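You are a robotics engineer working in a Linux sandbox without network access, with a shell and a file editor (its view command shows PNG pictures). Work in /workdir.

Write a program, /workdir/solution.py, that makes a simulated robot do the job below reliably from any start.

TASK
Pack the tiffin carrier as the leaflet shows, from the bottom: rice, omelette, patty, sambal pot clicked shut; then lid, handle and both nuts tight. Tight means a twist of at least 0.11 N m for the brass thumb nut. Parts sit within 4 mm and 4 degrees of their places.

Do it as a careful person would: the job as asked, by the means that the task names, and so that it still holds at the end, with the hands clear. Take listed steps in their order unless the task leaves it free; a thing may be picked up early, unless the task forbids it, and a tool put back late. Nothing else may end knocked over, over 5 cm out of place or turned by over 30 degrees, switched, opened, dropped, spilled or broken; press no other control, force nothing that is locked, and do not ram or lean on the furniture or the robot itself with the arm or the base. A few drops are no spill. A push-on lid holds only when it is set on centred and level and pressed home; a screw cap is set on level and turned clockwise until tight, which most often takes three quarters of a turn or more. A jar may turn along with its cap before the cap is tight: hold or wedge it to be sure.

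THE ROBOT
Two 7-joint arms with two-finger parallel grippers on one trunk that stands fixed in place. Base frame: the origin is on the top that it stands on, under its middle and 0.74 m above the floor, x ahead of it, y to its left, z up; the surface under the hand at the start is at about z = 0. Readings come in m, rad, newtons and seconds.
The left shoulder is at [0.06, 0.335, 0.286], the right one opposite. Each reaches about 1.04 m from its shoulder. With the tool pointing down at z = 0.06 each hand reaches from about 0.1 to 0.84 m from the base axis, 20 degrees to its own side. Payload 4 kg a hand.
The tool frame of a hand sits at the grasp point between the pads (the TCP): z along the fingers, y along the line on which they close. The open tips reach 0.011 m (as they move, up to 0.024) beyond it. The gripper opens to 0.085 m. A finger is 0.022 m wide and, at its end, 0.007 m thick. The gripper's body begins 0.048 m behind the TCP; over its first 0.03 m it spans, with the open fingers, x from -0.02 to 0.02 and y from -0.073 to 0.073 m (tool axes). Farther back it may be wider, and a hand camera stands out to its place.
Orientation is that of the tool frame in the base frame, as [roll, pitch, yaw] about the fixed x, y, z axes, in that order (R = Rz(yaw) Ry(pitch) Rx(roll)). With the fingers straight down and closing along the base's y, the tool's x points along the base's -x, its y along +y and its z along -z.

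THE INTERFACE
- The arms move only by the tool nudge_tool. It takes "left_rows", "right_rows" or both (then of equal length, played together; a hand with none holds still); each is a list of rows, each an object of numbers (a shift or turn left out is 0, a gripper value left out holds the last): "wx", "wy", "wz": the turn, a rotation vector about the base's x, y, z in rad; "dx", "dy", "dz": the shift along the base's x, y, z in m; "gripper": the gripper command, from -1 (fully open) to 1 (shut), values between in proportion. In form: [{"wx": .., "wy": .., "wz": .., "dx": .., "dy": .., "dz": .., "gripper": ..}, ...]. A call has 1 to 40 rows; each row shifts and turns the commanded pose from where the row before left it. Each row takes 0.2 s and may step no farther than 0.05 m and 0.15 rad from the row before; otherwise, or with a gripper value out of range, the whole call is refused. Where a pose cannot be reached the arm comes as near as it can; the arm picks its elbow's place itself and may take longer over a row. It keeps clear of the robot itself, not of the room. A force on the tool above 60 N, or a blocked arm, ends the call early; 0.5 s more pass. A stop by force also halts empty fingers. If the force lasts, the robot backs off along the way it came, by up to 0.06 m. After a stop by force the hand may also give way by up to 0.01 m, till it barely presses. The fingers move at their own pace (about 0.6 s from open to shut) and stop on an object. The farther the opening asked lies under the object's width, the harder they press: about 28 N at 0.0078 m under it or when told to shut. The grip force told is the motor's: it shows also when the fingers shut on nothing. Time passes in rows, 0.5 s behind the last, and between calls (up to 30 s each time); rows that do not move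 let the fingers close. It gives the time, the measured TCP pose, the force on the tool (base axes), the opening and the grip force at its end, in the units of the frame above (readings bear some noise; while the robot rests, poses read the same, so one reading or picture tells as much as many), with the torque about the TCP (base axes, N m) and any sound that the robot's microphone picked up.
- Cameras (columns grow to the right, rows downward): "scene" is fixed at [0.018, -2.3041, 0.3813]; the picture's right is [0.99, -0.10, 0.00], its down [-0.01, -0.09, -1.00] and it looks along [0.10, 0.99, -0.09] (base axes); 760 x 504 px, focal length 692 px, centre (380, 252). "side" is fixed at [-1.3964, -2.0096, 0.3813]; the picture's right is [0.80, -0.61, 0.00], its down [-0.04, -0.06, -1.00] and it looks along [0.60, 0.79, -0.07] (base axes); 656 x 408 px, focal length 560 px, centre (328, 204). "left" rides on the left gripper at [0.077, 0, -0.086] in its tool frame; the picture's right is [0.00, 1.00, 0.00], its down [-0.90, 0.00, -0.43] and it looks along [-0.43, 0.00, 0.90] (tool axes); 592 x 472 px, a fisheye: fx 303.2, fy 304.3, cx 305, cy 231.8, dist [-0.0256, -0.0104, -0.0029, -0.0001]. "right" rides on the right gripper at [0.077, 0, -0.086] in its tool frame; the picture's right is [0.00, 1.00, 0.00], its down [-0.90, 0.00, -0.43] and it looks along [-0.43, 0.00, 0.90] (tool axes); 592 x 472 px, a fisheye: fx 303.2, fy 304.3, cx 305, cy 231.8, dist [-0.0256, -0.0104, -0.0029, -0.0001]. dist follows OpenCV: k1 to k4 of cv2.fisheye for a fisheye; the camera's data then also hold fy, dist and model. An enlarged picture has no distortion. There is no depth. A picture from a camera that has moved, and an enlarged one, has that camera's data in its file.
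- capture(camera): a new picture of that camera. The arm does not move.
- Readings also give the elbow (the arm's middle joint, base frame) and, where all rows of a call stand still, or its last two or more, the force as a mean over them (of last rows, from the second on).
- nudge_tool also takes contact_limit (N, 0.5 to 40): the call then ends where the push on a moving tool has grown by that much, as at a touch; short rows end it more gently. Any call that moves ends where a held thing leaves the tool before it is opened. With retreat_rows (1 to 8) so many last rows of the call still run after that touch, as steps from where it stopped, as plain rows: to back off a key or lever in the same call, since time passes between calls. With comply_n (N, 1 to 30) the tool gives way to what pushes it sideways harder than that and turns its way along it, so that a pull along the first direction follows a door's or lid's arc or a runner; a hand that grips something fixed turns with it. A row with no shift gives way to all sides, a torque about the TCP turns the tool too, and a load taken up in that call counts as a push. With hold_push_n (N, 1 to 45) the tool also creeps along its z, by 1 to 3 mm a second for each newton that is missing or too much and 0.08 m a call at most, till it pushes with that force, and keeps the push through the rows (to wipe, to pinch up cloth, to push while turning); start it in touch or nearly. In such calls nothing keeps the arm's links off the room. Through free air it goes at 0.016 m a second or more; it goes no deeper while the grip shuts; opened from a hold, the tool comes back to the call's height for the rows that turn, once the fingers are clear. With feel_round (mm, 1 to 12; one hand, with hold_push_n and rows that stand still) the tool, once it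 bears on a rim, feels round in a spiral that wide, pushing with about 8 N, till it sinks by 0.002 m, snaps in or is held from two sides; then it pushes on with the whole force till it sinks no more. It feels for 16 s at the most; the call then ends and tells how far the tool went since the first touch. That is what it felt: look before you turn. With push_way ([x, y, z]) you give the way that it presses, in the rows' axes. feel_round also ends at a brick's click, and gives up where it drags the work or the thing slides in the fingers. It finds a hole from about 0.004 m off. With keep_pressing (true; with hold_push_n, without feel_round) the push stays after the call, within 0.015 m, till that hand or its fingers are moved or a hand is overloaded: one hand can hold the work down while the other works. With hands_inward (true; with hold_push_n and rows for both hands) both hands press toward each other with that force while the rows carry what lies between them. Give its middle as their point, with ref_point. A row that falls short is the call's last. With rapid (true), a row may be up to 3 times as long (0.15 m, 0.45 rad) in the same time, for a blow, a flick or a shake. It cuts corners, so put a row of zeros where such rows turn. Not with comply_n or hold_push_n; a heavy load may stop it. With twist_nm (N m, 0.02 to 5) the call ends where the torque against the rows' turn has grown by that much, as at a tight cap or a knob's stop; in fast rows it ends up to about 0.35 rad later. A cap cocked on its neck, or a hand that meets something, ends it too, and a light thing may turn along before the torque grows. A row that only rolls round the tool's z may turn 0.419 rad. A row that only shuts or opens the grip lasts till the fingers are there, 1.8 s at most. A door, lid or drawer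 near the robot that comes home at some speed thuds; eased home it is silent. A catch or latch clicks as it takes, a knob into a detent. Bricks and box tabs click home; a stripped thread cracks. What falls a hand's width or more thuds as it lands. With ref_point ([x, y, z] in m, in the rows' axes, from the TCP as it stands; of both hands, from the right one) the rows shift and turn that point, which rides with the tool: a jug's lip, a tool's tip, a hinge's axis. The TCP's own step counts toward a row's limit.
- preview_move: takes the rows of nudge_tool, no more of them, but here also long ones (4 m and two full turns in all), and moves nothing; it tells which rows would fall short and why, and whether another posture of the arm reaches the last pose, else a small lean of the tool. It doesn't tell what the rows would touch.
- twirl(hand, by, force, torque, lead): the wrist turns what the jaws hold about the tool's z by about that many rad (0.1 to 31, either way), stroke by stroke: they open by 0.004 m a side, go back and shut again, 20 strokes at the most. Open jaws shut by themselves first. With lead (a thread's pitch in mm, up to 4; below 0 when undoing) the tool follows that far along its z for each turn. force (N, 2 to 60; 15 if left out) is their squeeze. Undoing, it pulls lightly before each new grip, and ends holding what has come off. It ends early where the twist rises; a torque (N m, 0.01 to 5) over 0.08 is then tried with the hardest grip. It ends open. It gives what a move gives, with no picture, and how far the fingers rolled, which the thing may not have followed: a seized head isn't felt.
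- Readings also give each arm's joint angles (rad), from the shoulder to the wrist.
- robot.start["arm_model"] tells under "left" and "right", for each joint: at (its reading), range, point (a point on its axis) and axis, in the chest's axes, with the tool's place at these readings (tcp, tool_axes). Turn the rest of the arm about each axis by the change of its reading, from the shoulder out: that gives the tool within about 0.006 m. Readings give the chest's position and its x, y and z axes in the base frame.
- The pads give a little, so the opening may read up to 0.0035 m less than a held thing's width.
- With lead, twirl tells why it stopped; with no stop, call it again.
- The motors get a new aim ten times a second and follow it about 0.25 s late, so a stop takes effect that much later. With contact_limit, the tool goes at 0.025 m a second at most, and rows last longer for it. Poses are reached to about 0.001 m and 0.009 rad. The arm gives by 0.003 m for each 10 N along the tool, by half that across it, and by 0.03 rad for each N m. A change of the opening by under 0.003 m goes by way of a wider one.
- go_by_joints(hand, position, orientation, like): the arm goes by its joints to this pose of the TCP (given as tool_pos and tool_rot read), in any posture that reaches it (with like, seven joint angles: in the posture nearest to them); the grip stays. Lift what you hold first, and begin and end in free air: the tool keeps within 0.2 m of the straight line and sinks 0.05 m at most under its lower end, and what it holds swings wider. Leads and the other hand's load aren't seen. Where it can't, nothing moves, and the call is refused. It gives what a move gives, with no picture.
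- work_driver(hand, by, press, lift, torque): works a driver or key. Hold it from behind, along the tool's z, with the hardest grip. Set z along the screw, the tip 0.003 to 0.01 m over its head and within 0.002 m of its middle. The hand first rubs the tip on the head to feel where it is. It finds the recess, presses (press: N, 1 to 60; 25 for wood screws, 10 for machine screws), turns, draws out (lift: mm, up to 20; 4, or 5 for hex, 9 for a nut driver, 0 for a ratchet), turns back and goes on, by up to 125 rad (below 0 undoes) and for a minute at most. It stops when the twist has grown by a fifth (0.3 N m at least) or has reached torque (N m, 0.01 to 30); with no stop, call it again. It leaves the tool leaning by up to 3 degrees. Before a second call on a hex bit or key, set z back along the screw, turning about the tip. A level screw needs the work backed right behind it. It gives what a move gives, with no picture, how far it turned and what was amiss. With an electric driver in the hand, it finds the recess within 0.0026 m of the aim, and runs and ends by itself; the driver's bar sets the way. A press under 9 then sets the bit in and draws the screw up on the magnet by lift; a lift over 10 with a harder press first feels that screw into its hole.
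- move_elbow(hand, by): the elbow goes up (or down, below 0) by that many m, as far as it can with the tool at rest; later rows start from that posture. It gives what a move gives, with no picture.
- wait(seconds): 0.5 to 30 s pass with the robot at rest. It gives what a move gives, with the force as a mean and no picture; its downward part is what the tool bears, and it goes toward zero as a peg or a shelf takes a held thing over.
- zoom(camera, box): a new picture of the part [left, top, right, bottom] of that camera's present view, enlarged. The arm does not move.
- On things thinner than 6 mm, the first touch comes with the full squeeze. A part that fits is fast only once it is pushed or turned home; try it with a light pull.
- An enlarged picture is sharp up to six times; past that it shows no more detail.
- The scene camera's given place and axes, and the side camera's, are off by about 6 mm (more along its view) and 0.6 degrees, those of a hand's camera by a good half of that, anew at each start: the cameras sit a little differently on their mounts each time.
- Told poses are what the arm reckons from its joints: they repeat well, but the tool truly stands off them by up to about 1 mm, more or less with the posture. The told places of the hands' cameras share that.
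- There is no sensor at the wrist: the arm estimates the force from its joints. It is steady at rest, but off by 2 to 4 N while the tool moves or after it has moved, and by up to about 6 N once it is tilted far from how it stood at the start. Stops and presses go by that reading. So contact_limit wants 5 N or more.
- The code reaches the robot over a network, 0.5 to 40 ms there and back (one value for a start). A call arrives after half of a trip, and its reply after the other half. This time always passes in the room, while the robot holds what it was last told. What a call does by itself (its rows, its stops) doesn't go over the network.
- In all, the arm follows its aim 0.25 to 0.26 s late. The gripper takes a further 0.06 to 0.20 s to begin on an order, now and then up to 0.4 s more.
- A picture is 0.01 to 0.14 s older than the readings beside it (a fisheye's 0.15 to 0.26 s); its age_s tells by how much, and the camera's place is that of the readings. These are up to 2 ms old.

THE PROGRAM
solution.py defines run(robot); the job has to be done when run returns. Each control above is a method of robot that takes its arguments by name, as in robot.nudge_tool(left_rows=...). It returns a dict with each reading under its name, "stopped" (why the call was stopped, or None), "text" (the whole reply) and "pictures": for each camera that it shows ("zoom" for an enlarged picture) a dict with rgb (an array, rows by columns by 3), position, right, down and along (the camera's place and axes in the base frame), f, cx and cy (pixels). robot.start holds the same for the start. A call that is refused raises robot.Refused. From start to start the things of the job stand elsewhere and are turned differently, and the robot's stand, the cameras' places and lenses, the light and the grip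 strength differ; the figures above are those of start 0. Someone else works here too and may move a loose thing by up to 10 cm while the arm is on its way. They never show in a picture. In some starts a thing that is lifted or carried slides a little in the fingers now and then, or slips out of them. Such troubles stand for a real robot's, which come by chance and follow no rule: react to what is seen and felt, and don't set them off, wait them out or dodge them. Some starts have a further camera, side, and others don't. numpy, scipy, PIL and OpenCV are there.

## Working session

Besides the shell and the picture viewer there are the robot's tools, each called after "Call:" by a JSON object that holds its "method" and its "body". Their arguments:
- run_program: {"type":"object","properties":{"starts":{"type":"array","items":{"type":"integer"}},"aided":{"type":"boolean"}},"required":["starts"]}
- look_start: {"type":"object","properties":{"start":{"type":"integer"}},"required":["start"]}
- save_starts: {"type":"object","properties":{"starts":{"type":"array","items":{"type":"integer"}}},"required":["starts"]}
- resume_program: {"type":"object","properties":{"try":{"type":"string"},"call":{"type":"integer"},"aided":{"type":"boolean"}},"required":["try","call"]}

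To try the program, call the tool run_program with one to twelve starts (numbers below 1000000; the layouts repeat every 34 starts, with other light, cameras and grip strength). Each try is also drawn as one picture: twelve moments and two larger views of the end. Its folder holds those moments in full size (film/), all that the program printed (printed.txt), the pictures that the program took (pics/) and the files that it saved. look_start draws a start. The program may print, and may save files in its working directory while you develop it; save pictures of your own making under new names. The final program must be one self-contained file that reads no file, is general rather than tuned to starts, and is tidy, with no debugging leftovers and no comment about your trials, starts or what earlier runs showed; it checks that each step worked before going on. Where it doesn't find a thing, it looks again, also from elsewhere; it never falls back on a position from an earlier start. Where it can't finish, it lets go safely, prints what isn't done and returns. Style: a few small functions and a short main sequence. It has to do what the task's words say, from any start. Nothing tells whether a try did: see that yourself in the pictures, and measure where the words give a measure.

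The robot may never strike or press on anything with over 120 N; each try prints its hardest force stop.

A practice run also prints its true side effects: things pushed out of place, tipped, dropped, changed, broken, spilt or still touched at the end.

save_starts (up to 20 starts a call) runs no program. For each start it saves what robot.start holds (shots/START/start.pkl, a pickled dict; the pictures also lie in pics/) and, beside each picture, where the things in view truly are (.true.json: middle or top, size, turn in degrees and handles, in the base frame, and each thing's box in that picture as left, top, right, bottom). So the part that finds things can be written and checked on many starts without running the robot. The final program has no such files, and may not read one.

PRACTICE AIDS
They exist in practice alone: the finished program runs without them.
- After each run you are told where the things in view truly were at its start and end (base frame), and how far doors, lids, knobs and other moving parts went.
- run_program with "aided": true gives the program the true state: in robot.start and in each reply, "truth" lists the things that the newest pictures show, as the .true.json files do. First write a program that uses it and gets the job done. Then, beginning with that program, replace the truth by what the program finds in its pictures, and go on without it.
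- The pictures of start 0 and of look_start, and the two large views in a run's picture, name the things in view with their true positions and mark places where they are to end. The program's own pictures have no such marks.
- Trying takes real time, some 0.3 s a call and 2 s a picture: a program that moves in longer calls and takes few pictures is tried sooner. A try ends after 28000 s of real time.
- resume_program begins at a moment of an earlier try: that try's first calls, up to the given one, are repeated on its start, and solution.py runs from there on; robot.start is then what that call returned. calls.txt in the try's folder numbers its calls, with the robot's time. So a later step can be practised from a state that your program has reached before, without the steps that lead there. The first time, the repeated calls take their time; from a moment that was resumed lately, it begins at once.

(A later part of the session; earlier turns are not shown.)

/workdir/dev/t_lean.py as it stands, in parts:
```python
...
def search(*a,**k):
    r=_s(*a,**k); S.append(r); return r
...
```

```bash
cd /workdir; cat src/75_handle.py src/80_job.py
```

```text
# ---------------------------------------------------------------- looking closely, gripping, fastening

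OVERSHOOT, SEAT_TOLERANCE = 0.006, 0.005
TIGHT = 0.16


def close_view(arm, part, margin):
    view = arm.look(part.middle, part.size + margin)
    return view.smoothed(part.middle, 0.0025) if part.kind.is_soft else view


def reaches(kind):
    return (2, 1.5, 1, 1) if kind.is_soft else (2, 1.5, 1, 0.7, 0.5)


def is_red(view, point):
    red, _, blue = np.median(view.colours(point + lattice((6, 6, 0), 2)), axis=0)
    return red - blue > 0.55


def locate(arm, kind, guesses, leanings=(), span=9, screens=()):
    """The pose of a resting part within so many mm of the guesses; one that is not upright needs better proof."""
    view = close_view(arm, Part(kind, guesses[0]), span * MM)
    view = replace(view, screens=[*view.screens, *screens])

    def attempt(group, give):
        slack = (3, 3, *((2, 8, 8) if give else (0.7, 1.5, 1.5)), 0 if kind.is_round else 4)
        return search([view], kind.outline, group, lattice((span, span, 0), 1), slack, reaches(kind)) if group else (None, 0)

    found, overturned = (attempt([guess for guess in guesses if sign * guess[2, 2] > 0.93], kind is NUT) for sign in (1, -1))
    tipped = attempt([guess for guess in guesses if abs(guess[2, 2]) <= 0.93] + list(leanings), True)
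    if overturned[1] > min(found[1] + 0.05, 0.65):
        found = overturned
    place, score = tipped if tipped[1] > found[1] + 0.12 else found
    if score < kind.proof or (kind is POT_LID and is_red(view, Part(kind, place).middle)):
        raise Missing(f"the {kind.name} is not where it was")
    return place


def locate_rod(arm, sight, tip):
    arm.move(sight)
    for span in (8, 20):
        place, score = search([arm.look(tip, (span + 12) * MM)], tip_outline, [pose(tip)],
                              lattice((span, span, 0), 0.3), (2, 2, 0.5, 0, 0, 0), (0.5, 0.4, 0.3, 0.2), tries=4)
        if score > 0.4:
            return place[:3, 3]
    raise Missing("the carrier is not where it was")


def check_grip(arm, part):
    if not arm.is_holding or abs(arm.width - part.span) > (0.006 if part.kind.is_soft else 0.0025):
        raise Missing(f"the fingers have no proper hold on the {part.kind.name}")


def hold_seen(arm, kind, hold):
    """How the part really sits between the fingers."""
    part = Part(kind, arm.tool @ inverse(hold))
    view = close_view(arm, part, 0.008)
    check_grip(arm, part)
    guesses = [arm.tool @ turn(y=pitch) @ inverse(hold) @ turn(z=yaw)
               for pitch in ((0,) if kind.is_soft else (0, 0.05, -0.05, 0.1, -0.1))
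               for yaw in ((0,) if kind.is_round else (0, 0.04, -0.04))]
    slack = (2, 0.5, 2, 0, 0, 0) if kind.is_soft else (2, 0.5, 2, 1, 2, 0 if kind.is_round else 2)
    near = fit([view], kind.outline, part.place, slack, (3, *reaches(kind)))
    far = search([view], kind.outline, guesses, lattice((6, 0, 8), 1) @ arm.tool[:3, :3].T, slack, reaches(kind))
    place, score = far if far[1] > near[1] + 0.03 else near
    if score < 0.3:
        raise Trouble(f"the {kind.name} does not show between the fingers")
    return inverse(place) @ arm.tool


def move_in(arm, grip):
    """Brings the open fingers round a part, along their own direction."""
    arm.settle(grip @ BACK)
    arm.move(grip, 0.005, contact_limit=9)
    arm.settle(grip)


def squeeze(arm, part):
    """Grips a hard part fully, and food just firmly enough to carry it."""
    if part.kind.is_soft:
        for width in part.span - np.arange(0.0018, 0.008, 0.0005):
            arm.set_grip(width + 0.0052)
            arm.set_grip(width)
            if arm.reading("grip_force") > 3.0:
                break
    else:
        arm.set_grip(0.0)
    check_grip(arm, part)


def lower(arm, kind, goal):
    """Brings the held part down to its rest, food without pressing it."""
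    if kind.is_soft:
        arm.move(shift(z=0.0015) @ goal, 0.005)
    else:
        arm.feel(shift(z=-OVERSHOOT) @ goal)
    if kind in FILLINGS:
        arm.settle(at_height(goal, arm.tool[2, 3]))


def line_up(arm, kind, hold, tool, place, height):
    """Brings the held part exactly over a place, its foot at this height; returns the hold and the goal."""
    arm.move(at_height(tool, height + hold[2, 3]), 0.008, contact_limit=9)
    hold = hold_seen(arm, kind, hold)
    tool = aligned(kind, place, hold, tool)
    if lean(tool) > 0.3:
        raise Trouble(f"the {kind.name} has turned in the fingers")
    arm.settle(at_height(tool, height + hold[2, 3]))
    return hold, tool


def thread(arm, kind, hold):
    """Lets the rods into the holes, and sees that they have not pushed the part askew."""
    arm.feel(shift(z=-0.011) @ arm.tool)
    change = difference(inverse(hold_seen(arm, kind, hold)), inverse(hold))
    if np.linalg.norm(change[3:5]) > 0.06:
        raise Trouble(f"the {kind.name} has caught on a rod")


def click_shut(arm):
    """Presses the pot lid home, feeling for the rim if it does not click at once."""
    arm.nudge(np.zeros(6), 6, hold_push_n=20, may_stop=True)
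    if "snap" not in arm.sounds:
        arm.nudge(np.zeros(6), 6, hold_push_n=25, feel_round=3, may_stop=True)
    if "snap" not in arm.sounds:
        raise Trouble("the pot lid did not click")


def screw_down(arm):
    """Turns the nut between the fingers, a stroke at a time, until it takes the full twist."""
    stop = None
    for _ in range(20):
        arm.roll_to(-1.5)
        arm.settle(plumb(arm.tool))
        if stop := arm.act("twirl", may_stop=True, hand=arm.hand, by=2.8, force=20, torque=TIGHT, lead=1.0):
            break
    if "torque asked for" not in str(stop):
        raise Trouble(f"the nut did not tighten: {stop or 'it turns freely'}")


# ---------------------------------------------------------------- the job

PLAINEST_FIRST = [TIN, LID, HANDLE, OMELETTE, PATTY, POT, NUT, FRAME, RICE, POT_LID]
MEETING = shift(0.42, 0, 0.4) @ turn(y=-0.3)
ATTEMPTS = 8


@dataclass
class Load:
    """A part in a hand: the tool's pose in the part's frame, and where the tool took it up."""
    arm: Arm
    part: Part
    hold: np.ndarray
    origin: np.ndarray


class Job:
    def __init__(self, robot):
        self.arms = [Arm(robot, hand) for hand in HANDS]
        self.scene = Scene(find_board([arm.view(arm.lens) for arm in self.arms]))
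        self.load = None
        self.is_placed = False      # whether a hand has set the next part on its seat

    # ---- moving about

    def other(self, arm):
        return self.arms[arm is self.arms[0]]

    def station(self, arm, point):
        """A pose high over the worktop, with the camera on the inner side."""
        return Planner(self.scene).aloft(arm, pose(point) @ turn(z=arm.side * np.pi / 2) @ FINGERS_DOWN)

    def travel(self, arm, goal):
        """Rises into free air and swings to a pose there."""
        planner = Planner(self.scene)
        for tool in planner.way_up(arm, arm.tool):
            arm.move(tool)
        for tool in planner.way_round(arm, goal):
            arm.swing(tool)

    def park(self, arm):
        spot = self.station(arm, self.scene.berth(arm.side))
        if gap(arm.tool, spot) > 0.02 or arm.tool[2, 3] < TRAVEL_HEIGHT:
            self.travel(arm, spot)

    def park_both(self):
        for arm in self.arms:
            self.park(arm)

    def go_to(self, arm, tool, width=None):
        """Clears the other arm away, swings over a pose and comes down to it."""
        self.park(self.other(arm))
        if np.any(abs(difference(tool, arm.tool)) > 20 * GRAIN):
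            raised, aloft = Planner(self.scene).way_up(arm, tool)
            self.travel(arm, aloft)
            arm.move(raised, 0.012)
        arm.move(tool, 0.012, width=width)
        if width is not None and abs(arm.width - width) > 0.002:
            arm.set_grip(width)

    # ---- finding the things

    def calibrate(self):
        for arm in self.arms:
            arm.calibrate()

    def overview(self, x, y):
        views, (left, right) = [], self.arms
        for arm, reach in ((right, 0.44), (left, 0.14), (left, 0.36), (right, 0.16)):
            self.travel(arm, self.station(arm, apply(self.scene.board, (x, arm.side * (reach + y), 0.41))))
            views.append(arm.look())
        return views

    def survey(self):
        """Looks over the whole worktop, and again from elsewhere while anything is missing."""
        scene, views = self.scene, []
        kinds = sorted(scene.to_pack + [FRAME] * (not scene.stack), key=PLAINEST_FIRST.index)
        for x, y in ((0.02, 0), (-0.06, 0.06)):
            views += self.overview(x, y)
            scene.board = fit(views, board_outline, scene.board, (10, 10, 0, 0, 0, 2), (6, 4, 3, 2))[0]
            scene.leaflet = find_leaflet(views, scene.board)
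            if scene.stack:
                scene.frame.place = scene.find_carrier(views)
            parts = scene.find(kinds, views)
            if len(parts) == len(kinds) and not scene.misses:
                break
        scene.note(parts)
        if scene.frame is None:
            raise Trouble("the frame is not to be seen")

    def next_part(self):
        scene, kind = self.scene, self.scene.to_pack[0]
        parts = [part for part in scene.loose if part.kind is kind]
        if not parts:
            raise Trouble(f"the {kind.name} is not to be seen")
        occupied = [scene.tin_round(part) for part in scene.loose]
        return min(parts, key=lambda part: (not scene.is_on_carrier(part), part in occupied,
                                            apply(inverse(scene.board), part.middle)[1] < 0, part.middle[0]))

    def sight_carrier(self, sights):
        """Measures where the carrier stands: by what a filling is to rest on, or else by the tips of the rods."""
        scene, load = self.scene, self.load
        if load.part.kind in FILLINGS:
            base, place = scene.stack[-1].kind, scene.frame.place @ scene.stack[-1].place
            load.arm.move(sights[0])
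            found = locate(load.arm, base, [place], screens=load_box(load.part.kind, load.hold))
            scene.follow([place[:3, 3]], [found[:3, 3]])
        else:
            tips = scene.rod_tips()
            scene.follow(tips, [locate_rod(load.arm, sight, tip) for sight, tip in zip(sights, tips)])

    # ---- carrying the things

    def grasp(self, arm, part, hold, tool):
        """Finds a part again from close by and grips it; False if it takes a new plan."""
        planner = Planner(self.scene, part)
        self.go_to(arm, tool @ BACK, part.span + planner.opening)
        part.place = locate(arm, part.kind, self.scene.postures(part), self.scene.leanings(part))
        grip = aligned(part.kind, part.place, hold, tool)
        if np.any(abs(difference(grip, tool)) > 25 * GRAIN) or planner.merit(arm, grip, hold, planner.opening) == -np.inf:
            return False
        move_in(arm, grip)
        squeeze(arm, part)
        return True

    def lift(self, arm, part, hold):
        self.load, self.is_placed = Load(arm, part, hold, arm.tool), False
        for tool in (shift(z=0.012) @ arm.tool, arm.tool @ BACK):
            arm.move(tool, 0.01)
        check_grip(arm, part)

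    def release(self):
        load, self.load = self.load, None
        load.arm.set_grip(load.part.span + NARROW_GAP)
        load.part.place = load.arm.tool @ inverse(load.hold)
        load.arm.move(load.arm.tool @ BACK, 0.015)

    def set_down(self, spot):
        arm, part = self.load.arm, self.load.part
        self.go_to(arm, shift(z=0.05) @ spot @ BACK)
        if not any(arm.feel(tool, 0.008) for tool in (spot @ BACK, shift(z=0.012) @ spot)):
            lower(arm, part.kind, spot)
        self.release()
        part.place = self.scene.resting(part.kind, part.middle, heading(part.place))[0]

    def hand_over(self, spot):
        """Turns the held part over: the other hand takes it from the far side, with its fingers crosswise."""
        load, kind = self.load, self.load.part.kind
        giver, taker, hold = load.arm, self.other(load.arm), hold_on(kind)
        self.travel(giver, MEETING @ turn(x=giver.side * np.pi / 2))
        place = giver.tool @ inverse(hold_seen(giver, kind, load.hold))
        grip = aligned(kind, place, hold, MEETING @ turn(x=taker.side * np.pi / 2) @ turn(z=-taker.side * np.pi / 2))
        self.travel(taker, grip @ BACK @ BACK @ BACK)
        taker.set_grip(kind.span * MM + WIDE_GAP)
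        taker.move(grip @ BACK)
        move_in(taker, grip)
        squeeze(taker, load.part)
        self.load = Load(taker, load.part, hold, spot)
        giver.set_grip(kind.span * MM + WIDE_GAP)
        for arm in (giver, taker):
            arm.move(arm.tool @ BACK @ BACK, 0.015)
        self.load.hold = hold_seen(taker, kind, hold)

    def fetch(self, part):
        """Takes a part in a hold that suits its seat, by way of a free spot if need be."""
        for _ in range(ATTEMPTS):
            try:
                arm, hold, tool, spot = Planner(self.scene, part).plan(self.arms)
                if not self.grasp(arm, part, hold, tool):
                    continue
            except Missing:
                self.scene.misses.append(replace(part))
                raise
            self.lift(arm, part, hold)
            if spot is None:
                return
            if is_for_handover(hold):
                self.hand_over(spot)
            self.set_down(spot)
        raise Trouble(f"the {part.kind.name} could not be taken up")

    def unpack(self, filling):
        """Moves the uppermost tin to the worktop, for the sake of a filling that lies out of reach in it."""
        tin = self.scene.take_from_stack()
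        self.fetch(tin)
        inside = inverse(self.load.origin) @ filling.place
        spot = Planner(self.scene, tin).free_spot(self.load.arm, self.load.hold, self.load.arm)
        if spot is None:
            raise Trouble("there is no free spot for the tin")
        self.set_down(spot)
        filling.place = spot @ inside

    def carry_over(self):
        """Brings the held part over the carrier and sights it; returns the tool's rough pose at the seat."""
        load, planner = self.load, Planner(self.scene, self.load.part)
        seating = planner.seating(load.arm, load.hold)
        if seating is None:
            raise Trouble(f"the {load.arm.hand} arm has no way to the carrier")
        tool, sights, _ = seating
        self.go_to(load.arm, planner.way_up(load.arm, sights[0])[0])
        load.hold = hold_seen(load.arm, load.part.kind, load.hold)
        self.sight_carrier(sights)
        return tool

    def mount(self, tool):
        """Lowers the held part onto its seat, lets go and looks where it sits."""
        load, seat, rod_top = self.load, self.scene.seat, self.scene.rod_tips()[0][2]
        arm, kind = load.arm, load.part.kind
        first_touch = seat[2, 3] + 0.008 if kind.holes is None else rod_top - kind.holes * MM
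        for height in (rod_top + SIGHT_GAP, first_touch + 0.004):
            load.hold, tool = line_up(arm, kind, load.hold, tool, seat, height)
        if kind in (TIN, HANDLE):
            thread(arm, kind, load.hold)
        lower(arm, kind, tool)
        if kind is POT_LID:
            click_shut(arm)
        elif abs(arm.tool[2, 3] - tool[2, 3]) > SEAT_TOLERANCE:
            raise Trouble(f"the {kind.name} does not come to its seat")
        self.is_placed = True
        self.release()
        load.part.place = locate(arm, kind, [at_height(load.part.place, seat[2, 3])])

    def tighten(self, nut):
        """Screws a nut down and sees that it has come to the handle."""
        arm, hold = min(self.arms, key=lambda arm: gap(arm.tool, nut.place)), hold_on(NUT)
        grip = aligned(NUT, upright(nut.place), hold, arm.tool)
        self.go_to(arm, grip @ BACK, NUT.span * MM + NARROW_GAP)
        move_in(arm, grip)
        screw_down(arm)
        start = at_height(plumb(arm.tool) @ inverse(hold), self.scene.seat[2, 3])
        arm.move(arm.tool @ BACK, 0.015)
        nut.place = locate(arm, NUT, down_the_thread(start))
        if nut.place[2, 3] > start[2, 3] - 0.003:
            raise Trouble("the nut has seized above the handle")

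    def is_seated(self, part):
        if part.kind is POT_LID:
            return self.scene.is_on_carrier(part)
        tolerance = 0.0025 if part.kind.holes is None else 0.004
        return gap(part.place, self.scene.seat) < tolerance and not is_upside_down(part.place)

    def pack_next(self):
        """Sets the next part on its seat, anew if it has fallen there, and tightens it if it is a nut."""
        part = self.next_part()
        for _ in range(ATTEMPTS):
            if self.is_placed and self.is_seated(part):
                if part.kind is NUT:
                    self.tighten(part)
                self.scene.add_to_stack(part)
                self.is_placed = False
                return
            try:
                self.fetch(part)
            except OutOfReach:
                if part.kind in FILLINGS[:-1] and self.scene.is_in_top_tin(part):
                    return self.unpack(part)
                raise
            self.mount(self.carry_over())
        raise Trouble(f"the {part.kind.name} does not stay on its seat")

    # ---- when something goes wrong

    def let_go(self):
        """Frees fingers that grip anything but the load, and sets a load that is still held back on the worktop."""
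        for arm in self.arms:
            arm.act("wait", seconds=0.5)
            is_carrier = self.load is not None and self.load.arm is arm
            if arm.is_holding != is_carrier:
                arm.set_grip(arm.width + NARROW_GAP)
                if is_carrier:
                    self.scene.loose.remove(self.load.part)
                    self.load = None
        if self.load:
            self.set_down(self.load.origin)

    def find_on_carrier(self):
        """Looks whether the next part has come to lie on the carrier."""
        scene, kind = self.scene, self.scene.to_pack[0]
        scene.loose = [other for other in scene.loose if not (other.kind is kind and scene.is_on_carrier(other))]
        part = Part(kind, scene.seat)
        planner = Planner(scene, part)
        if not (placers := planner.placers(self.arms)):
            return False
        arm, hold, _ = min(placers, key=lambda placer: gap(placer[0].tool, part.place))
        tool, sights, _ = planner.seating(arm, hold)
        self.go_to(arm, at_height(tool, sights[0][2, 3]), OPEN)
        try:
            part.place = locate(arm, kind, scene.landings(), span=24 if kind in FILLINGS else 5)
        except Missing:
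            return False
        scene.loose.append(part)
        return kind not in FILLINGS or scene.is_in_top_tin(part)

    def recover(self):
        """Looks for the next part on the carrier, unless such a look has just misled; else looks at everything anew."""
        self.let_go()
        misses = self.scene.misses
        was_misled = misses and self.scene.is_on_carrier(misses[-1]) and misses.pop()
        if was_misled or not (self.scene.frame and self.find_on_carrier()):
            self.park_both()
            self.survey()

    def insist(self, step):
        """Does a step; after any trouble it looks at everything anew and tries again."""
        for attempt in range(ATTEMPTS):
            try:
                if attempt:
                    self.recover()
                return step()
            except Trouble as trouble:
                print(f"Trouble: {trouble}")
                self.scene.mishaps += [arm.tool for arm in self.arms]
        raise Trouble("too many attempts")

    def withdraw(self):
        for step in (self.let_go, self.park_both):
            try:
                step()
            except Trouble as trouble:
                print(f"The hands may not be clear: {trouble}")


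def run(robot):
    job = Job(robot)
    try:
        job.insist(job.calibrate)
        job.insist(job.survey)
        for _ in range(2 * len(ORDER)):
            if job.scene.to_pack:
                job.insist(job.pack_next)
    except Trouble as trouble:
        print(f"Giving up: {trouble}")
    job.withdraw()
    rest = ", ".join(kind.name for kind in job.scene.to_pack)
    print(f"Not done: {rest}" if rest else "The carrier is packed and both nuts are tight.")
```

```bash
cd /workdir; cat src/70_plan.py; cat src/20_hand.py; cat dev/ed.py
```

```text
# ---------------------------------------------------------------- choosing grips and ways

TRAVEL_HEIGHT, SIGHT_GAP = 0.33, 0.025
WIDE_GAP, NARROW_GAP = 0.016, 0.009     # by how much the fingers open wider than a part
BACK = shift(z=-0.05)                   # from a grip to where the fingers are clear
CORNERS = np.indices((2, 2, 2)).reshape(3, -1).T


def hold_on(kind, pitch=0.0, along=0.0, side=0, angle=0.0):
    """A tool pose in a part's frame, leaning about the line on which the fingers close."""
    tips = kind.tips * MM + 0.004 * abs(np.sin(pitch))
    return (turn(z=angle) @ shift(along, side * 0.053, tips) @ turn(y=pitch)
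            @ shift(-0.007 * np.sign(pitch), 0, tip_reach(kind.span * MM)) @ FINGERS_DOWN)


def plain_holds(kind):
    """Holds that suit the carrier. A tin is pinched by its wall, a little away from the ear on the camera's side."""
    return [hold_on(kind, side=side, angle=-0.21 * side) for side in ((1, -1) if kind is TIN else (0,))]


def odd_holds(kind, place):
    """Holds for a part in an awkward place, each with the hold that stands in for it when setting the part down."""
    if kind is HANDLE and is_on_edge(place):
        by_loop = shift(0, -0.001, 0.0235) @ turn(x=-np.pi / 4) @ shift(z=tip_reach(LOOP_SPAN * MM))
        return [(by_loop @ turn(z=sign * np.pi / 2) @ FINGERS_DOWN,) * 2 for sign in (1, -1)]
    if kind in SMALL and is_on_edge(place):
        deep = shift(z=tip_reach(kind.span * MM) - 0.004) @ FINGERS_DOWN
        return [(shift(z=0.01) @ turn(y=sign * pitch) @ deep,
                 shift(z=0.0118) @ turn(y=sign * np.pi / 4) @ shift(z=tip_reach(kind.span * MM)) @ FINGERS_DOWN)
                for pitch in (0.8, 1.0, 1.2) for sign in (1, -1)]
    pitches = (0, 0.2, -0.2, 0.4, -0.4, 0.6, -0.6, 0.78, -0.78)
    if kind is TIN:
        holds = [hold_on(kind, pitch, 0, side, angle)
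                 for pitch in pitches[:5] for side in (1, -1) for angle in (1.1, 0.55, 0, -0.55, -1.1)]
    elif kind is HANDLE:
        holds = [hold_on(kind, pitch, along) for pitch in pitches for along in (0, 0.04, -0.04, 0.062, -0.062)]
    else:
        holds = [hold_on(kind, pitch) for pitch in pitches]
        holds += [hold_on(kind, along=along) for along in (0.005, -0.005, 0.01, -0.01) if kind in FILLINGS]
    return [(kind.flip @ hold if is_upside_down(place) else hold, hold) for hold in holds]


def is_for_handover(hold):
    """Whether the fingers come straight from a part's underside."""
    return hold[2, 2] > 0.99


def spins(kind):
    return [turn(z=angle) for angle in np.arange(0, 360, 10 if kind.is_round else 180) * np.pi / 180]


def aligned(kind, place, hold, tool):
    """The grip on a part that is turned most nearly as this tool pose."""
    angle = heading(inverse(place) @ tool @ inverse(hold))
    return place @ turn(z=angle if kind.is_round else np.pi * np.round(angle / np.pi)) @ hold


def load_box(kind, hold):
    points = apply(inverse(hold), kind.cloud)
    return np.array([[points.min(axis=0), points.max(axis=0)]])


class Planner:
    """Judges tool poses for one part among the things that stand round it."""

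    def __init__(self, scene, part=None):
        self.scene, self.part = scene, part

    @cached_property
    def points(self):
        others = [other.cloud for other in self.scene.loose if other is not self.part]
        return np.vstack([*self.scene.fixtures(), self.scene.carrier(), *others])

    @property
    def opening(self):
        return NARROW_GAP if self.scene.is_hemmed_in(self.part) else WIDE_GAP

    def room(self, tool, boxes):
        """The free space round boxes that ride with the tool."""
        corners = apply(tool, boxes[:, CORNERS, np.arange(3)].reshape(-1, 3))
        to_walls = WORKTOP_HALF - apply(inverse(self.scene.board), corners)[:, :2]
        to_ground = corners[:, 2] - self.scene.ground(corners, 2 * MM)
        return min(clearance(tool, boxes, self.points), to_walls.min() - 0.005, 6 * to_ground.min())

    def can_reach(self, arm, tool):
        """Whether the arm gets to a pose, well clear of its own post and of the other arm at its berth."""
        if arm.posture(tool) is None:
            return False
        berth = pose(self.scene.berth(-arm.side)) @ FINGERS_DOWN
        own, other = skeleton(arm.shoulder, tool), np.vstack(skeleton(arm.shoulder * (1, -1, 1), berth))
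        return (gap(tool, berth) > 0.24 and cdist(np.vstack(own), other).min() > 0.135
                and clearance(tool, hand_boxes(OPEN), np.vstack([own[0], other])) > 0.08)

    def aloft(self, arm, tool):
        """A pose over this one from which the arm can swing: within reach and away from the walls."""
        lifted = at_height(tool, max(TRAVEL_HEIGHT, tool[2, 3]))
        for spot in (lifted, plumb(lifted)):
            wrist = arm.wrist(spot)
            spare = np.sqrt((LONGEST - 0.015) ** 2 - wrist[2] ** 2) / np.linalg.norm(wrist[:2]) - 1
            spot = shift(*wrist[:2] * min(spare, 0)) @ spot
            excess = np.maximum(apply(inverse(self.scene.board), spot[:3, 3])[:2] + 0.15 - WORKTOP_HALF, 0)
            spot = pose(-self.scene.board[:3, :2] @ excess) @ spot
            if arm.posture(spot) is not None:
                break
        return spot

    def way_up(self, arm, tool):
        """From a working pose straight up as far as the arm goes, then to where it can swing."""
        steps = (at_height(tool, height) for height in np.arange(TRAVEL_HEIGHT, tool[2, 3], -0.015))
        return next((step for step in steps if arm.posture(step) is not None), tool), self.aloft(arm, tool)

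    def way_round(self, arm, goal):
        """The poses that keep the arm drawn in and ahead of the trunk through a wide swing, and then the goal."""
        if (joints := arm.posture(goal)) is None:
            return [goal]
        start, end = (arm.bearing(arm.tool), arm.reading("joint angles")[6]), (arm.bearing(goal), joints[6])
        foot = pose((*arm.shoulder[:2], goal[2, 3]))
        return [self.aloft(arm, foot @ turn(z=np.clip(bearing, -0.8, 0.8)) @ shift(0.42)
                           @ turn(z=np.pi - arm.side * roll) @ FINGERS_DOWN)
                for bearing, roll in np.linspace(start, end, int(abs(end[0] - start[0]) / 0.7) + 2)[1:-1]] + [goal]

    def merit(self, arm, tool, hold, opening, lowest=0.15):
        """Free space on the way to a pose, less a little for drawbacks; minus infinity if the pose won't do."""
        if lean(tool) > 0.95 or tool[2, 2] > 0 or not self.can_reach(arm, tool):
            return -np.inf
        kind, hand = self.part.kind, hand_boxes(self.part.span + opening)
        room = self.room(tool, hand)
        raised, aloft = self.way_up(arm, tool @ BACK)
        if room < 0.002 or raised[2, 3] < lowest or not (self.can_reach(arm, raised) and self.can_reach(arm, aloft)):
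            return -np.inf
        room = min(room, self.room(tool @ BACK, hand))
        for spot in (raised, (raised + aloft) / 2):
            room = min(room, self.room(spot, hand), clearance(spot, load_box(kind, hold), self.points))
        failures = sum(gap(tool, bad) < 0.1 and np.linalg.norm(difference(tool, bad)[3:]) < 0.35
                       for bad in self.scene.mishaps)
        drawbacks = 0.002 * abs(arm.posture(tool)[6]) + 0.01 * lean(tool) + 0.006 * failures
        return min(room, 0.015) - drawbacks if room > 0.002 else -np.inf

    def options(self, arm, place, hold, opening, lowest=0.15):
        """The usable tool poses for a part at a place, the best first."""
        tools = [place @ spin @ hold for spin in spins(self.part.kind)]
        found = [(tool, self.merit(arm, tool, hold, opening, lowest)) for tool in tools]
        return sorted((option for option in found if option[1] > -np.inf), key=lambda option: -option[1])

    def vantage(self, arm, tool, boxes, targets):
        """The tool pose shifted so that its camera sees all these points, from as nearly overhead as can be."""
        overhead = np.mean(targets, axis=0) - (tool @ arm.mount)[:3, 3]
        for offset in sorted(lattice((140, 140, 0), 10), key=np.linalg.norm):
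            spot = shift(*(overhead + offset)[:2]) @ tool
            sight = View(arm.lens, spot @ arm.mount, spot, np.delete(boxes, (10, 11), axis=0))
            if sight.shows(targets).all() and self.can_reach(arm, spot) and self.room(spot, boxes) > 0.012:
                return spot
        return None

    def seating(self, arm, hold):
        """The best tool pose for the part's seat, the poses from which to sight the carrier first, and its merit."""
        kind, tips = self.part.kind, self.scene.rod_tips()
        height = tips[0][2] + SIGHT_GAP + hold[2, 3]
        boxes = np.vstack([hand_boxes(kind.span * MM), load_box(kind, hold)])
        for tool, merit in self.options(arm, self.scene.seat, hold, NARROW_GAP, height)[:5]:
            over = at_height(tool, height)
            sights = [over] if kind in FILLINGS else [self.vantage(arm, over, boxes, tip + lattice((14, 14, 0), 14))
                                                      for tip in tips]
            if all(sight is not None for sight in sights):
                return tool, sights, merit
        return None

    def placers(self, arms):
        """The arms and holds that bring the part to its seat, each with its merit."""
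        return [(arm, hold, found[2]) for arm in arms for hold in plain_holds(self.part.kind)
                if (found := self.seating(arm, hold))]

    def picks(self, arm, hold):
        return [(tool, merit - 0.05 * max(np.linalg.norm(arm.wrist(tool)) - 0.5, 0))
                for tool, merit in self.options(arm, self.part.place, hold, self.opening)[:1]]

    def free_spot(self, arm, hold, next_arm):
        """A tool pose that sets the part down on a clear flat spot, handy for the next arm."""
        kind = self.part.kind
        size, foot = np.linalg.norm(kind.cloud[:, :2], axis=1).max(), (kind.radius + kind.length) * MM
        spots = apply(self.scene.board, lattice((260, 520, 0), 20))
        spots = spots[self.scene.ground(spots, foot + 0.02) == self.scene.ground(spots, -foot)]
        to_edges = np.min(WORKTOP_HALF - abs(apply(inverse(self.scene.board), spots)[:, :2]), axis=1)
        clear = np.minimum(KDTree(self.points[:, :2]).query(spots[:, :2])[0], to_edges - 0.05) - size
        strain = sum(np.abs(np.linalg.norm(spots[:, :2] - each.shoulder[:2], axis=1) - 0.42) for each in (arm, next_arm))
        distance = np.linalg.norm(spots - self.part.middle, axis=1)
        for index in np.argsort(0.15 * strain + 0.08 * distance - np.minimum(clear, 0.07))[:40]:
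            for yaw in np.arange(1 if kind.is_round else 4) * np.pi / 4 if clear[index] > 0.01 else ():
                place = self.scene.lying(kind, spots[index], yaw)
                found = self.options(arm, place, hold, WIDE_GAP)
                if found and any(self.options(next_arm, place, plain, WIDE_GAP) for plain in plain_holds(kind)):
                    return found[0][0]
        return None

    def plan(self, arms):
        """An arm, a hold and the tool's pose at the part; and a spot to set it down, if one hold won't do it all."""
        kind, placers = self.part.kind, self.placers(arms)
        direct = [((arm, hold, tool, None), min(merit, seating + 0.008))
                  for arm, hold, seating in placers for tool, merit in self.picks(arm, hold)]
        if direct:
            return best(direct)[0]
        relayed = [((arm, hold, tool, stand_in), merit) for hold, stand_in in odd_holds(kind, self.part.place)
                   for arm in arms for tool, merit in self.picks(arm, hold)]
        for (arm, hold, tool, stand_in), _ in sorted(relayed, key=lambda option: -option[1]):
            setter = arms[arm is arms[0]] if is_for_handover(hold) else arm
            for placer, _, _ in sorted(placers, key=lambda option: option[0] is not setter):
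                if (spot := self.free_spot(setter, stand_in, placer)) is not None:
                    return arm, hold, tool, spot
        raise OutOfReach(f"there is no way to take hold of the {kind.name}")


# ---------------------------------------------------------------- the hand's shape

OPEN = 0.0852


def tip_reach(width):
    """How far the fingertips stand beyond the TCP at this opening."""
    return np.sqrt(0.0575 ** 2 - (width / 2 - 0.0057) ** 2) - 0.0329


def hand_boxes(width):
    """Fingers, links, body, wrist, camera, its bracket and the plug as boxes (low, high corner) in the tool frame."""
    half, tip = width / 2 / MM, tip_reach(width) / MM
    span = max(half + 32, 64)
    finger = [(11, half + 7, tip), (8, half + 12.5, tip - 9), (14, half + 20, tip - 39), (20, span, tip - 44)]
    boxes = [[(-x, half, tip - 75), (x, y, z)] for x, y, z in finger]
    boxes += [[(-x, -y, tip - 75), (x, -half, z)] for x, y, z in finger]
    boxes += [[(-20, -span, -100), (20, span, -53)],
              [(-38, -38, -310), (38, 38, -72)],
              [(30, -13, -135), (98, 13, -86)],
              [(30, -46, -175), (78, 46, -136)],
              [(-54, -14, -124), (-30, 14, -82)]]
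    return np.array(boxes) * MM


def clearance(tool, boxes, points):
    """The least distance from boxes that ride with the tool to these points."""
    points = apply(inverse(tool), points)
    points = points[np.all(np.abs(points[:, :2]) < 0.2, axis=1)][:, None]
    return np.linalg.norm(np.maximum(np.maximum(boxes[:, 0] - points, points - boxes[:, 1]), 0), axis=2).min(initial=1)
def sub(p,a,b,n=1):
    p='/workdir/src/'+p; s=open(p).read(); assert s.count(a)>=1,(p,a); assert n!=1 or s.count(a)==1,(p,'many',a); open(p,'w').write(s.replace(a,b))
```

```bash
cd /workdir; cat src/10_geom.py src/40_arm.py; ls; ls dev
```

```text
from dataclasses import dataclass, replace
from functools import cached_property
from typing import Callable

import cv2
import numpy as np
from scipy.ndimage import gaussian_filter1d
from scipy.optimize import linear_sum_assignment
from scipy.spatial import KDTree
from scipy.spatial.distance import cdist
from scipy.spatial.transform import Rotation

MM = 0.001
UP = np.array([0.0, 0.0, 1.0])
HANDS = ("left", "right")


class Trouble(Exception):
    """A step did not work out."""


class Missing(Trouble):
    """A close look or a grip did not find what was expected."""


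class OutOfReach(Missing):
    """No hand can take hold of a part where it seems to be."""


class Refusal(Trouble):
    """The robot turned a call down and did not move."""


# ---------------------------------------------------------------- poses (4 x 4)

def unit(v):
    return v / (np.linalg.norm(v, axis=-1, keepdims=True) + 1e-12)


def pose(position=(0, 0, 0), rotation=None):
    out = np.eye(4)
    out[:3, 3] = position
    if rotation is not None:
        out[:3, :3] = rotation
    return out


def shift(x=0.0, y=0.0, z=0.0):
    return pose((x, y, z))


def turn(x=0.0, y=0.0, z=0.0):
    return pose(rotation=Rotation.from_rotvec((x, y, z)).as_matrix())


def inverse(frame):
    return pose(-frame[:3, 3] @ frame[:3, :3], frame[:3, :3].T)


def apply(frame, points):
    return np.asarray(points) @ frame[:3, :3].T + frame[:3, 3]


def heading(frame):
    return np.arctan2(frame[1, 0], frame[0, 0])


def lean(frame):
    return np.arccos(min(1.0, abs(frame[2, 2])))


def is_on_edge(frame):
    return lean(frame) > 1.0


def is_upside_down(frame):
    return frame[2, 2] < 0


def upright(frame):
    return pose(frame[:3, 3]) @ turn(z=heading(frame))


def gap(a, b):
    """Level distance between two poses."""
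    return np.linalg.norm(a[:2, 3] - b[:2, 3])


def difference(goal, start):
    """Shift and rotation vector from one pose to another, in base axes."""
    spin = Rotation.from_matrix(goal[:3, :3] @ start[:3, :3].T).as_rotvec()
    return np.r_[goal[:3, 3] - start[:3, 3], spin]


def at_height(frame, height):
    return shift(z=height - frame[2, 3]) @ frame


FINGERS_DOWN = turn(y=np.pi)


def plumb(tool):
    return upright(tool @ FINGERS_DOWN) @ FINGERS_DOWN


# ---------------------------------------------------------------- one arm

UPPER_ARM, FOREARM, WRIST, LONGEST = 0.4208, 0.3143, 0.31, 0.71
GRAIN = np.repeat([MM, np.radians(0.5)], 3)


def camera_pose(picture):
    axes = np.stack([picture["right"], picture["down"], picture["along"]], axis=1)
    return pose(picture["position"], Rotation.from_matrix(axes).as_matrix())


def skeleton(shoulder, tool):
    """Points along the post, upper arm, forearm and wrist of an arm with its elbow up."""
    wrist = apply(tool, (0, 0, -WRIST))
    span, ahead = np.linalg.norm(wrist - shoulder), unit(wrist - shoulder)
    along = (span ** 2 + UPPER_ARM ** 2 - FOREARM ** 2) / (2 * span)
    elbow = shoulder + along * ahead + np.sqrt(max(UPPER_ARM ** 2 - along ** 2, 0)) * unit(UP - ahead[2] * ahead)
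    joints = np.array([shoulder * (1, 1, 0), shoulder, elbow, wrist, apply(tool, (0, 0, -0.08))])
    return np.linspace(joints[:-1], joints[1:], 16, axis=1)


class Arm:
    def __init__(self, robot, hand):
        self.robot, self.hand, self.readings, self.sounds = robot, hand, robot.start, ""
        self.side = 1 if hand == "left" else -1
        model = robot.start["arm_model"][hand]
        self.shoulder = np.add(robot.start["chest position"], model["point"][1])
        self.limits = np.array(model["range"]) + (0.08, -0.08)
        self.lens = robot.start["pictures"][hand]
        self.mount = inverse(self.tool) @ camera_pose(self.lens)

    def reading(self, name):
        return self.readings[f"{self.hand}_{name}"]

    @property
    def tool(self):
        return pose(self.reading("tool_pos"), Rotation.from_euler("xyz", self.reading("tool_rot")).as_matrix())

    @property
    def width(self):
        return self.reading("width")

    @property
    def is_holding(self):
        return self.reading("grip_force") > 0.8 and self.width > 0.0015

    def act(self, control, may_stop=False, **arguments):
        """Runs a control that gives readings; returns why it was stopped, where that may happen."""
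        try:
            self.readings = getattr(self.robot, control)(**arguments)
        except self.robot.Refused as refusal:
            raise Refusal(f"{control} was refused: {refusal}") from refusal
        self.sounds += str(self.readings.get("heard", ""))
        if self.readings["stopped"] and not may_stop:
            raise Trouble(self.readings["stopped"])
        return self.readings["stopped"]

    def wrist(self, tool):
        """The way from the shoulder to the wrist."""
        return apply(tool, (0, 0, -WRIST)) - self.shoulder

    def posture(self, goal):
        """Joint angles for a tool pose with the elbow straight up, or None if there are none."""
        wrist = self.wrist(goal)
        span, bearing = np.linalg.norm(wrist), self.bearing(goal)
        if not 0.26 < span < LONGEST:
            return None
        bend = np.arccos((span ** 2 - UPPER_ARM ** 2 - FOREARM ** 2) / (2 * UPPER_ARM * FOREARM))
        lift = np.arccos(wrist[2] / span) - np.arcsin(FOREARM * np.sin(bend) / span)
        rest = (inverse(turn(z=bearing) @ turn(y=lift + bend)) @ goal @ turn(z=np.pi))[:3, :3]
        swivel, pitch, roll = Rotation.from_matrix(rest).as_euler("ZYZ")
        joints = np.array([-self.side * bearing, lift, 0, bend, self.side * swivel, pitch, self.side * roll])
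        return joints if np.all((joints > self.limits[:, 0]) & (joints < self.limits[:, 1])) else None

    def bearing(self, tool):
        return np.arctan2(*self.wrist(tool)[1::-1])

    def swing(self, goal):
        """Goes by the joints, or else in a straight line; for free air only."""
        joints = self.posture(goal)
        if joints is None:
            raise Trouble(f"the {self.hand} arm does not reach there")
        try:
            self.act("go_by_joints", hand=self.hand, position=goal[:3, 3].tolist(), like=joints.tolist(),
                     orientation=Rotation.from_matrix(goal[:3, :3]).as_euler("xyz").tolist())
        except Refusal:
            self.move(goal)

    def nudge(self, step, count=1, width=None, rest=0, **options):
        row = dict(zip(("dx", "dy", "dz", "wx", "wy", "wz"), (np.asarray(step) / count).tolist()))
        if width is not None:
            row["gripper"] = float(np.clip(1 - 2 * width / OPEN, -1, 1))
        return self.act("nudge_tool", **{f"{self.hand}_rows": [row] * count + [{"dx": 0.0}] * rest}, **options)

    def move(self, goal, pace=0.03, **options):
        """Goes in a straight line, by pace metres a row; returns why it was stopped, where that may happen."""
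        for _ in range(2):
            step = difference(goal, self.tool)
            if np.all(abs(step) < GRAIN):
                return None
            rows = max(np.linalg.norm(step[:3]) / pace, np.linalg.norm(step[3:]) / 0.1)
            stop = self.nudge(step, int(min(np.ceil(rows), 38)), **options)
            if stop or np.all(abs(difference(goal, self.tool)) < 6 * GRAIN):
                return stop
        raise Trouble(f"the {self.hand} arm fell short")

    def feel(self, goal, pace=0.005):
        """Goes slowly toward a pose until something is in the way."""
        return self.move(goal, pace, contact_limit=9, may_stop=True)

    def settle(self, goal):
        """Takes out what is left of the distance to a pose, in the arm's smallest steps."""
        for _ in range(3):
            left = difference(goal, self.tool) / GRAIN
            steps = np.fix(left + 0.4 * np.sign(left))
            if not steps.any():
                return
            self.nudge(steps * GRAIN, 1 + int(np.abs(steps).max() // 10), rest=1)

    def roll_to(self, angle):
        """Turns the hand about its own axis, to this angle of the last joint."""
        by = angle - self.side * self.reading("joint angles")[6]
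        self.nudge(np.r_[0, 0, 0, by * self.tool[:3, 2]], 1 + int(abs(by) / 0.14))

    def set_grip(self, width):
        self.nudge(np.zeros(6), width=width, rest=2, may_stop=True)
        for _ in range(2):
            if abs(self.width - width) > 0.0015 and self.reading("grip_force") < 1:
                self.nudge(np.zeros(6), width=width, rest=2, may_stop=True)

    def view(self, picture):
        return View(picture, self.tool @ self.mount, self.tool, hand_boxes(self.width)[:10])

    def look(self, point=None, radius=None):
        """A view of the hand's camera: all of it, or enlarged round a ball of this radius."""
        self.act("wait", seconds=0.5)
        camera = self.tool @ self.mount
        half = np.inf if point is None else self.lens["f"] * radius / np.linalg.norm(point - camera[:3, 3])
        if half > 150:
            return self.view(self.robot.capture(camera=self.hand)["pictures"][self.hand])
        half, size = max(half, 30), np.array(self.lens["rgb"].shape[1::-1])
        middle = np.clip(to_pixels(self.lens, camera, point), half + 1, size - half - 1)
        box = np.r_[middle - half, middle + half].astype(int).tolist()
        return self.view(self.robot.zoom(camera=self.hand, box=box)["pictures"]["zoom"])

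    def calibrate(self):
        """Finds the camera's true place on the hand from the open finger pads."""
        views = [replace(self.look(apply(self.tool, (0, side * 0.046, -0.006)), 0.03), screens=()) for side in (1, -1)]
        shifts = lattice((11, 11, 16), (1, 1, 2)) @ views[0].camera[:3, :3].T
        place, score = search(views, pad_outline, [self.tool], shifts, (6, 6, 6, 1.5, 1.5, 1.5),
                              (1.2, 1, 0.8, 0.6, 0.5, 0.4, 0.3, 0.3))
        if score < 0.5:
            raise Trouble(f"the {self.hand} camera does not show its fingers")
        self.mount = inverse(place) @ self.tool @ self.mount
__pycache__
dev
pics
runs
shots
solution.py
src
src_010
src_012
src_013
src_016
src_020
src_021
start0
a.png
b.png
ba.py
base.py
build.sh
cal.pkl
calls.py
colors.py
dent.py
drops.py
ed.py
ex1.py
ex10.py
ex11.py
ex12.py
ex13.py
ex14.py
ex15.py
ex16.py
ex17.py
ex18.py
ex2.py
ex3.py
ex4.py
ex5.py
ex6.py
ex7.py
ex8.py
ex9.py
fails.py
fake.py
fing.py
geo1.py
geo2.py
harness.py
harness_old.py
layouts.py
m0.png
m1.png
m2.png
mc.py
mk_bench.py
mont.py
moves.py
padfit.py
plan.py
plan0.png
plan1.png
plan2.png
reach.py
show.py
slips.py
stats.py
t_59.py
t_after.py
t_carrier.py
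t_close.py
t_dbg.py
t_find.py
t_flip.py
t_hold.py
t_hshape.py
t_hvar.py
t_in.py
t_in2.py
t_in3.py
t_lean.py
t_loc.py
t_mc.py
t_mc2.py
t_meet.py
t_nut.py
t_plan.py
t_post.py
t_pot.py
t_pot2.py
t_resurvey.py
t_rice.py
t_side.py
t_side2.py
t_tin.py
t_tin2.py
t_tinshape.py
t_why.py
```

```bash
cd /workdir; cat dev/harness.py; ls runs | tail -5; ls runs/$(ls runs | tail -1) | head -20
```

```text
# ======== development harness
import pickle, sys, time, traceback
np.set_printoptions(precision=2,suppress=True,linewidth=200)
NAMES={TIN:'enamel tin',LID:'enamel lid',OMELETTE:'spring onion omelette',NUT:'brass thumb nut',PATTY:'potato patty',POT:'sambal pot',RICE:'rice mound',POT_LID:'sambal pot lid',FRAME:'tiffin frame',HANDLE:'carrying handle'}
class Spy:
    def __init__(s,robot):
        s.r=robot; s.start=robot.start; s.Refused=robot.Refused; s.log=[]; s.last=robot.start; s.n=0; s.seen=[]
        s.keep('start',{},robot.start)
    def keep(s,name,k,r):
        e={a:b for a,b in r.items() if a!='pictures'}; e['wall']=time.time(); s.log.append((name,k,e)); s.seen=r.get('truth') or s.seen
        if 'left_tool_pos' in r: s.last=r
        if r.get('heard') or (r.get('stopped') and 'as much as was asked' not in r['stopped']): say('  !',name,r.get('heard',''),(r.get('stopped') or '')[:230])
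    def __getattr__(s,name):
        f=getattr(s.r,name)
        def g(**k):
            s.n+=1
            try: r=f(**k)
            except s.Refused as e:
                s.log.append((name,k,{'refused':str(e)})); raise
            s.keep(name,k,r); return r
        return g
SPY=None; VIEWS=[]; NOTES=[]
def say(*a): print(f"[{SPY.n} {SPY.last['t']:.0f}s]" if SPY else '',*a,flush=True)
def perr(p): return np.r_[p[:3,3]*1e3,np.degrees(Rotation.from_matrix(p[:3,:3]).as_rotvec())]
def tnear(kind,p):
    c=[t for t in SPY.seen if t['name']==NAMES[kind]]
    return min(c,key=lambda t:np.linalg.norm(np.array(t['centre'])-p)) if c else None
def versus(kind,place):
    m=Part(kind,place).middle; t=tnear(kind,m); s='at %s tilt %.1f'%(place[:3,3]*1e3,np.degrees(np.arccos(min(1,place[2,2]))))
    if t: s+=' | err %s foot %.0f tilt %s'%((m-t['centre'])[:2]*1e3,t['foot_top_z'][0]*1e3,t.get('tilt'))+('' if kind.is_round else ' dyaw %.1f'%((np.degrees(heading(place))-t['yaw']+90)%180-90))
    return s
def hook(owner,name,before=None,after=None):
    f=globals()[name] if owner is None else getattr(owner,name)
    def g(*a,**k):
        if before: before(*a,**k)
        try: r=f(*a,**k)
        except Missing:
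            if name in('locate','locate_rod'): say('  MISSING',name,['%.2f'%n[3] for n in NOTES[-3:] if n[0]==SPY.n],SC[1][:3,3]*1e3)
            raise
        if after: after(r,*a,**k)
        return r
    if owner is None: globals()[name]=g
    else: setattr(owner,name,g)
SC=[0,None]
def _s(r,views,outline,guesses,*a,**k): SC[:]=r[1],r[0]; NOTES.append((SPY.n,guesses[0],r[0],r[1]))
hook(None,'search',after=_s)
def _v(v,arm,*a,**k): VIEWS.append((SPY.n,SPY.seen,dict(v.picture,rgb=cv2.imencode('.png',v.picture['rgb'][...,::-1])[1]),v.camera,v.tool,v.screens,arm.hand,arm.mount))
hook(Arm,'look',after=_v)
hook(None,'locate',after=lambda r,arm,kind,g,*a,**k:say('  locate',kind.name,'%.2f'%[n[3] for n in NOTES[-3:] if n[2] is r][0],versus(kind,r),'moved %.1f'%(gap(r,g[0])*1e3)))
def _rod(r,arm,sight,tip):
    t=tnear(FRAME,tip); e=''
    if t:
        T=apply(pose((*t['centre'][:2],.23))@turn(z=np.radians(t['yaw'])),[(.066,0,0),(-.066,0,0)]); e=min(r-T,key=np.linalg.norm)*1e3
    say('  rod %.2f'%SC[0],(r-tip)*1e3,'err',e)
hook(None,'locate_rod',after=_rod)
hook(None,'hold_seen',after=lambda r,arm,kind,hold:say('  hold %.2f'%SC[0],perr(hold@inverse(r)),versus(kind,arm.tool@inverse(r)),'g %.1f'%arm.reading('grip_force')))
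hook(None,'squeeze',after=lambda r,arm,part:say('  squeeze w %.1f g %.1f'%(arm.width*1e3,arm.reading('grip_force'))))
hook(None,'lower',after=lambda r,arm,kind,goal:say('  lower %.1f'%((arm.tool[2,3]-goal[2,3])*1e3),'F',arm.reading('wrist_force'),'off',difference(arm.tool,goal)[:2]*1e3,'stop' if arm.readings['stopped'] else ''))
hook(Planner,'plan',after=lambda r,s,*a:say(' plan',s.part.kind.name,r[0].hand,'lean %.0f'%np.degrees(lean(r[2])),'relay' if r[3] is not None else ''))
hook(Job,'pack_next',before=lambda s:say('PACK',s.scene.to_pack[0].name),)
hook(Scene,'add_to_stack',after=lambda r,s,p:say(' seated',perr(s.stack[-1].place)))
hook(Job,'find_on_carrier',after=lambda r,s:say(' on carrier?',r,'%.2f'%SC[0]))
hook(Job,'set_down',before=lambda s,spot:say(' set down',spot[:3,3]*1e3))
def _sv(r,s):
    say('survey',len(s.scene.loose),'board',perr(s.scene.board)[[0,1,5]],'frame',perr(s.scene.frame.place)[[0,1,5]])
hook(Job,'survey',after=_sv)
def _act(r,arm,control,*a,**k):
    if control=='twirl': say('  twirl',arm.tool[:3,3]*1e3,'lean %.1f'%np.degrees(lean(arm.tool)),'j7 %.2f'%arm.reading('joint angles')[6],arm.readings.get('fingers rolled'),arm.readings.get('strokes'))
hook(Arm,'act',after=_act)
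_run=run
def run(robot):
    global SPY
    out=open('out.txt','w'); old=sys.stdout; sys.stdout=out; t0=time.time(); SPY=Spy(robot)
    try: globals().get('main',_run)(SPY)
    except Exception: traceback.print_exc(file=out); traceback.print_exc(file=old,limit=-1)
    sys.stdout=old; out.close(); L=open('out.txt').read().split('\n')
    print('real %.0f s, robot %.0f s, calls %d, cpu %.0f, seated %d'%(time.time()-t0,SPY.last['t'],SPY.n,time.process_time(),sum(' seated ' in l for l in L)),[l[9:60] for l in L if l.startswith(('Trouble','Not done','The hands'))][:4])
    pickle.dump(SPY.log,open('spy.pkl','wb')); pickle.dump(VIEWS,open('views.pkl','wb')); pickle.dump(NOTES,open('notes.pkl','wb'))
025_start27
025_start29
025_start32
025_start4
025_start6
calls.txt
film
film.png
notes.pkl
out.txt
pics
printed.txt
solution.py
spy.pkl
views.pkl
```

```bash
cd /workdir; python - <<'E'
import glob,re,numpy as np,collections
D=collections.defaultdict(list)
for f in sorted(glob.glob('runs/02[15]_*/out.txt')+glob.glob('runs/020_*/out.txt')):
    L=open(f).read().split('\n'); kind=None
    for i,l in enumerate(L):
        m=re.search(r'plan (\w+)',l)
        if m: kind=m.group(1)
        if ' lower ' in l and kind in('rice','omelette','patty') and ' hold ' in L[i-1] and ' hold ' in L[i-2]:
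            g=lambda s:[float(x) for x in re.search(r'hold [\d.]+ \[([^\]]*)\]',s).group(1).split()]
            loc=next((x for x in L[i:i+4] if 'locate' in x),'')
            e=re.search(r'err \[([^\]]*)\]',loc); mv=re.search(r'moved ([\d.]+)',loc)
            D[kind].append((f[5:18],np.round(g(L[i-1])[:3],1),re.search(r'hold ([\d.]+)',L[i-1]).group(1),e and np.round([float(x) for x in e.group(1).split()],1),mv and mv.group(1)))
for k,v in D.items():
    print(k,len(v),'low shift>1.2:',sum(np.linalg.norm(x[1][:2])>1.2 for x in v))
    for x in v:
        if np.linalg.norm(x[1])>1.2: print('   ',*x)
E
```

```text
rice 46 low shift>1.2: 21
    020_start13/o [ 2.4 -0.  -1.8] 0.72 [-0.1  0.6] 2.6
    020_start13/o [ 2.5 -0.  -1.8] 0.73 [-0.4 -0.4] 1.7
    021_start71/o [ 2.4  0.  -1.7] 0.69 None 3.4
    021_start71/o [ 3.1  0.  -2.3] 0.79 None 3.5
    021_start81/o [ 2.6  0.  -1.7] 0.75 None 3.6
    021_start81/o [ 5.2 -0.  -3.9] 0.74 None 6.0
    021_start81/o [ 2.4  0.  -1.6] 0.75 None 3.0
    025_start1/ou [ 4.6  0.1 -3.4] 0.69 [0.2 0.1] 5.0
    025_start1/ou [ 3.1  0.  -2.3] 0.72 [ 0.6 -0.2] 3.3
    025_start20/o [ 3.5 -0.1 -2.8] 0.76 [-0.2 -0.8] 3.8
    025_start20/o [ 3.5  0.  -2.7] 0.75 [-0.6 -1.1] 3.5
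    025_start20/o [ 3.2 -0.  -2.5] 0.70 [-0.3 -0.1] 3.1
    025_start20/o [ 3.4 -0.  -2.6] 0.73 [ 0.1 -0.8] 3.4
    025_start20/o [ 2.7 -0.  -2.1] 0.74 [ 0.4 -0.4] 2.3
    025_start32/o [ 2.5 -0.  -1.8] 0.81 [0.6 0.5] 2.9
    025_start32/o [ 2.6  0.  -1.9] 0.80 [1.4 0.7] 3.0
    025_start32/o [ 2.5 -0.  -1.8] 0.81 [1.4 0.6] 2.9
    025_start32/o [ 2.6 -0.1 -2. ] 0.81 [-0.2  0.5] 2.7
    025_start32/o [ 2.5 -0.  -1.8] 0.79 [ 1.2 -0.1] 2.9
    025_start32/o [ 2.4 -0.  -1.8] 0.82 [0.7 0.2] 3.1
    025_start4/ou [ 1.8  0.  -1.2] 0.78 [-0.4 -0. ] 2.0
omelette 26 low shift>1.2: 0
patty 24 low shift>1.2: 0
    021_start97/o [-0.5 -0.  -2.2] 0.81 None 0.2
```

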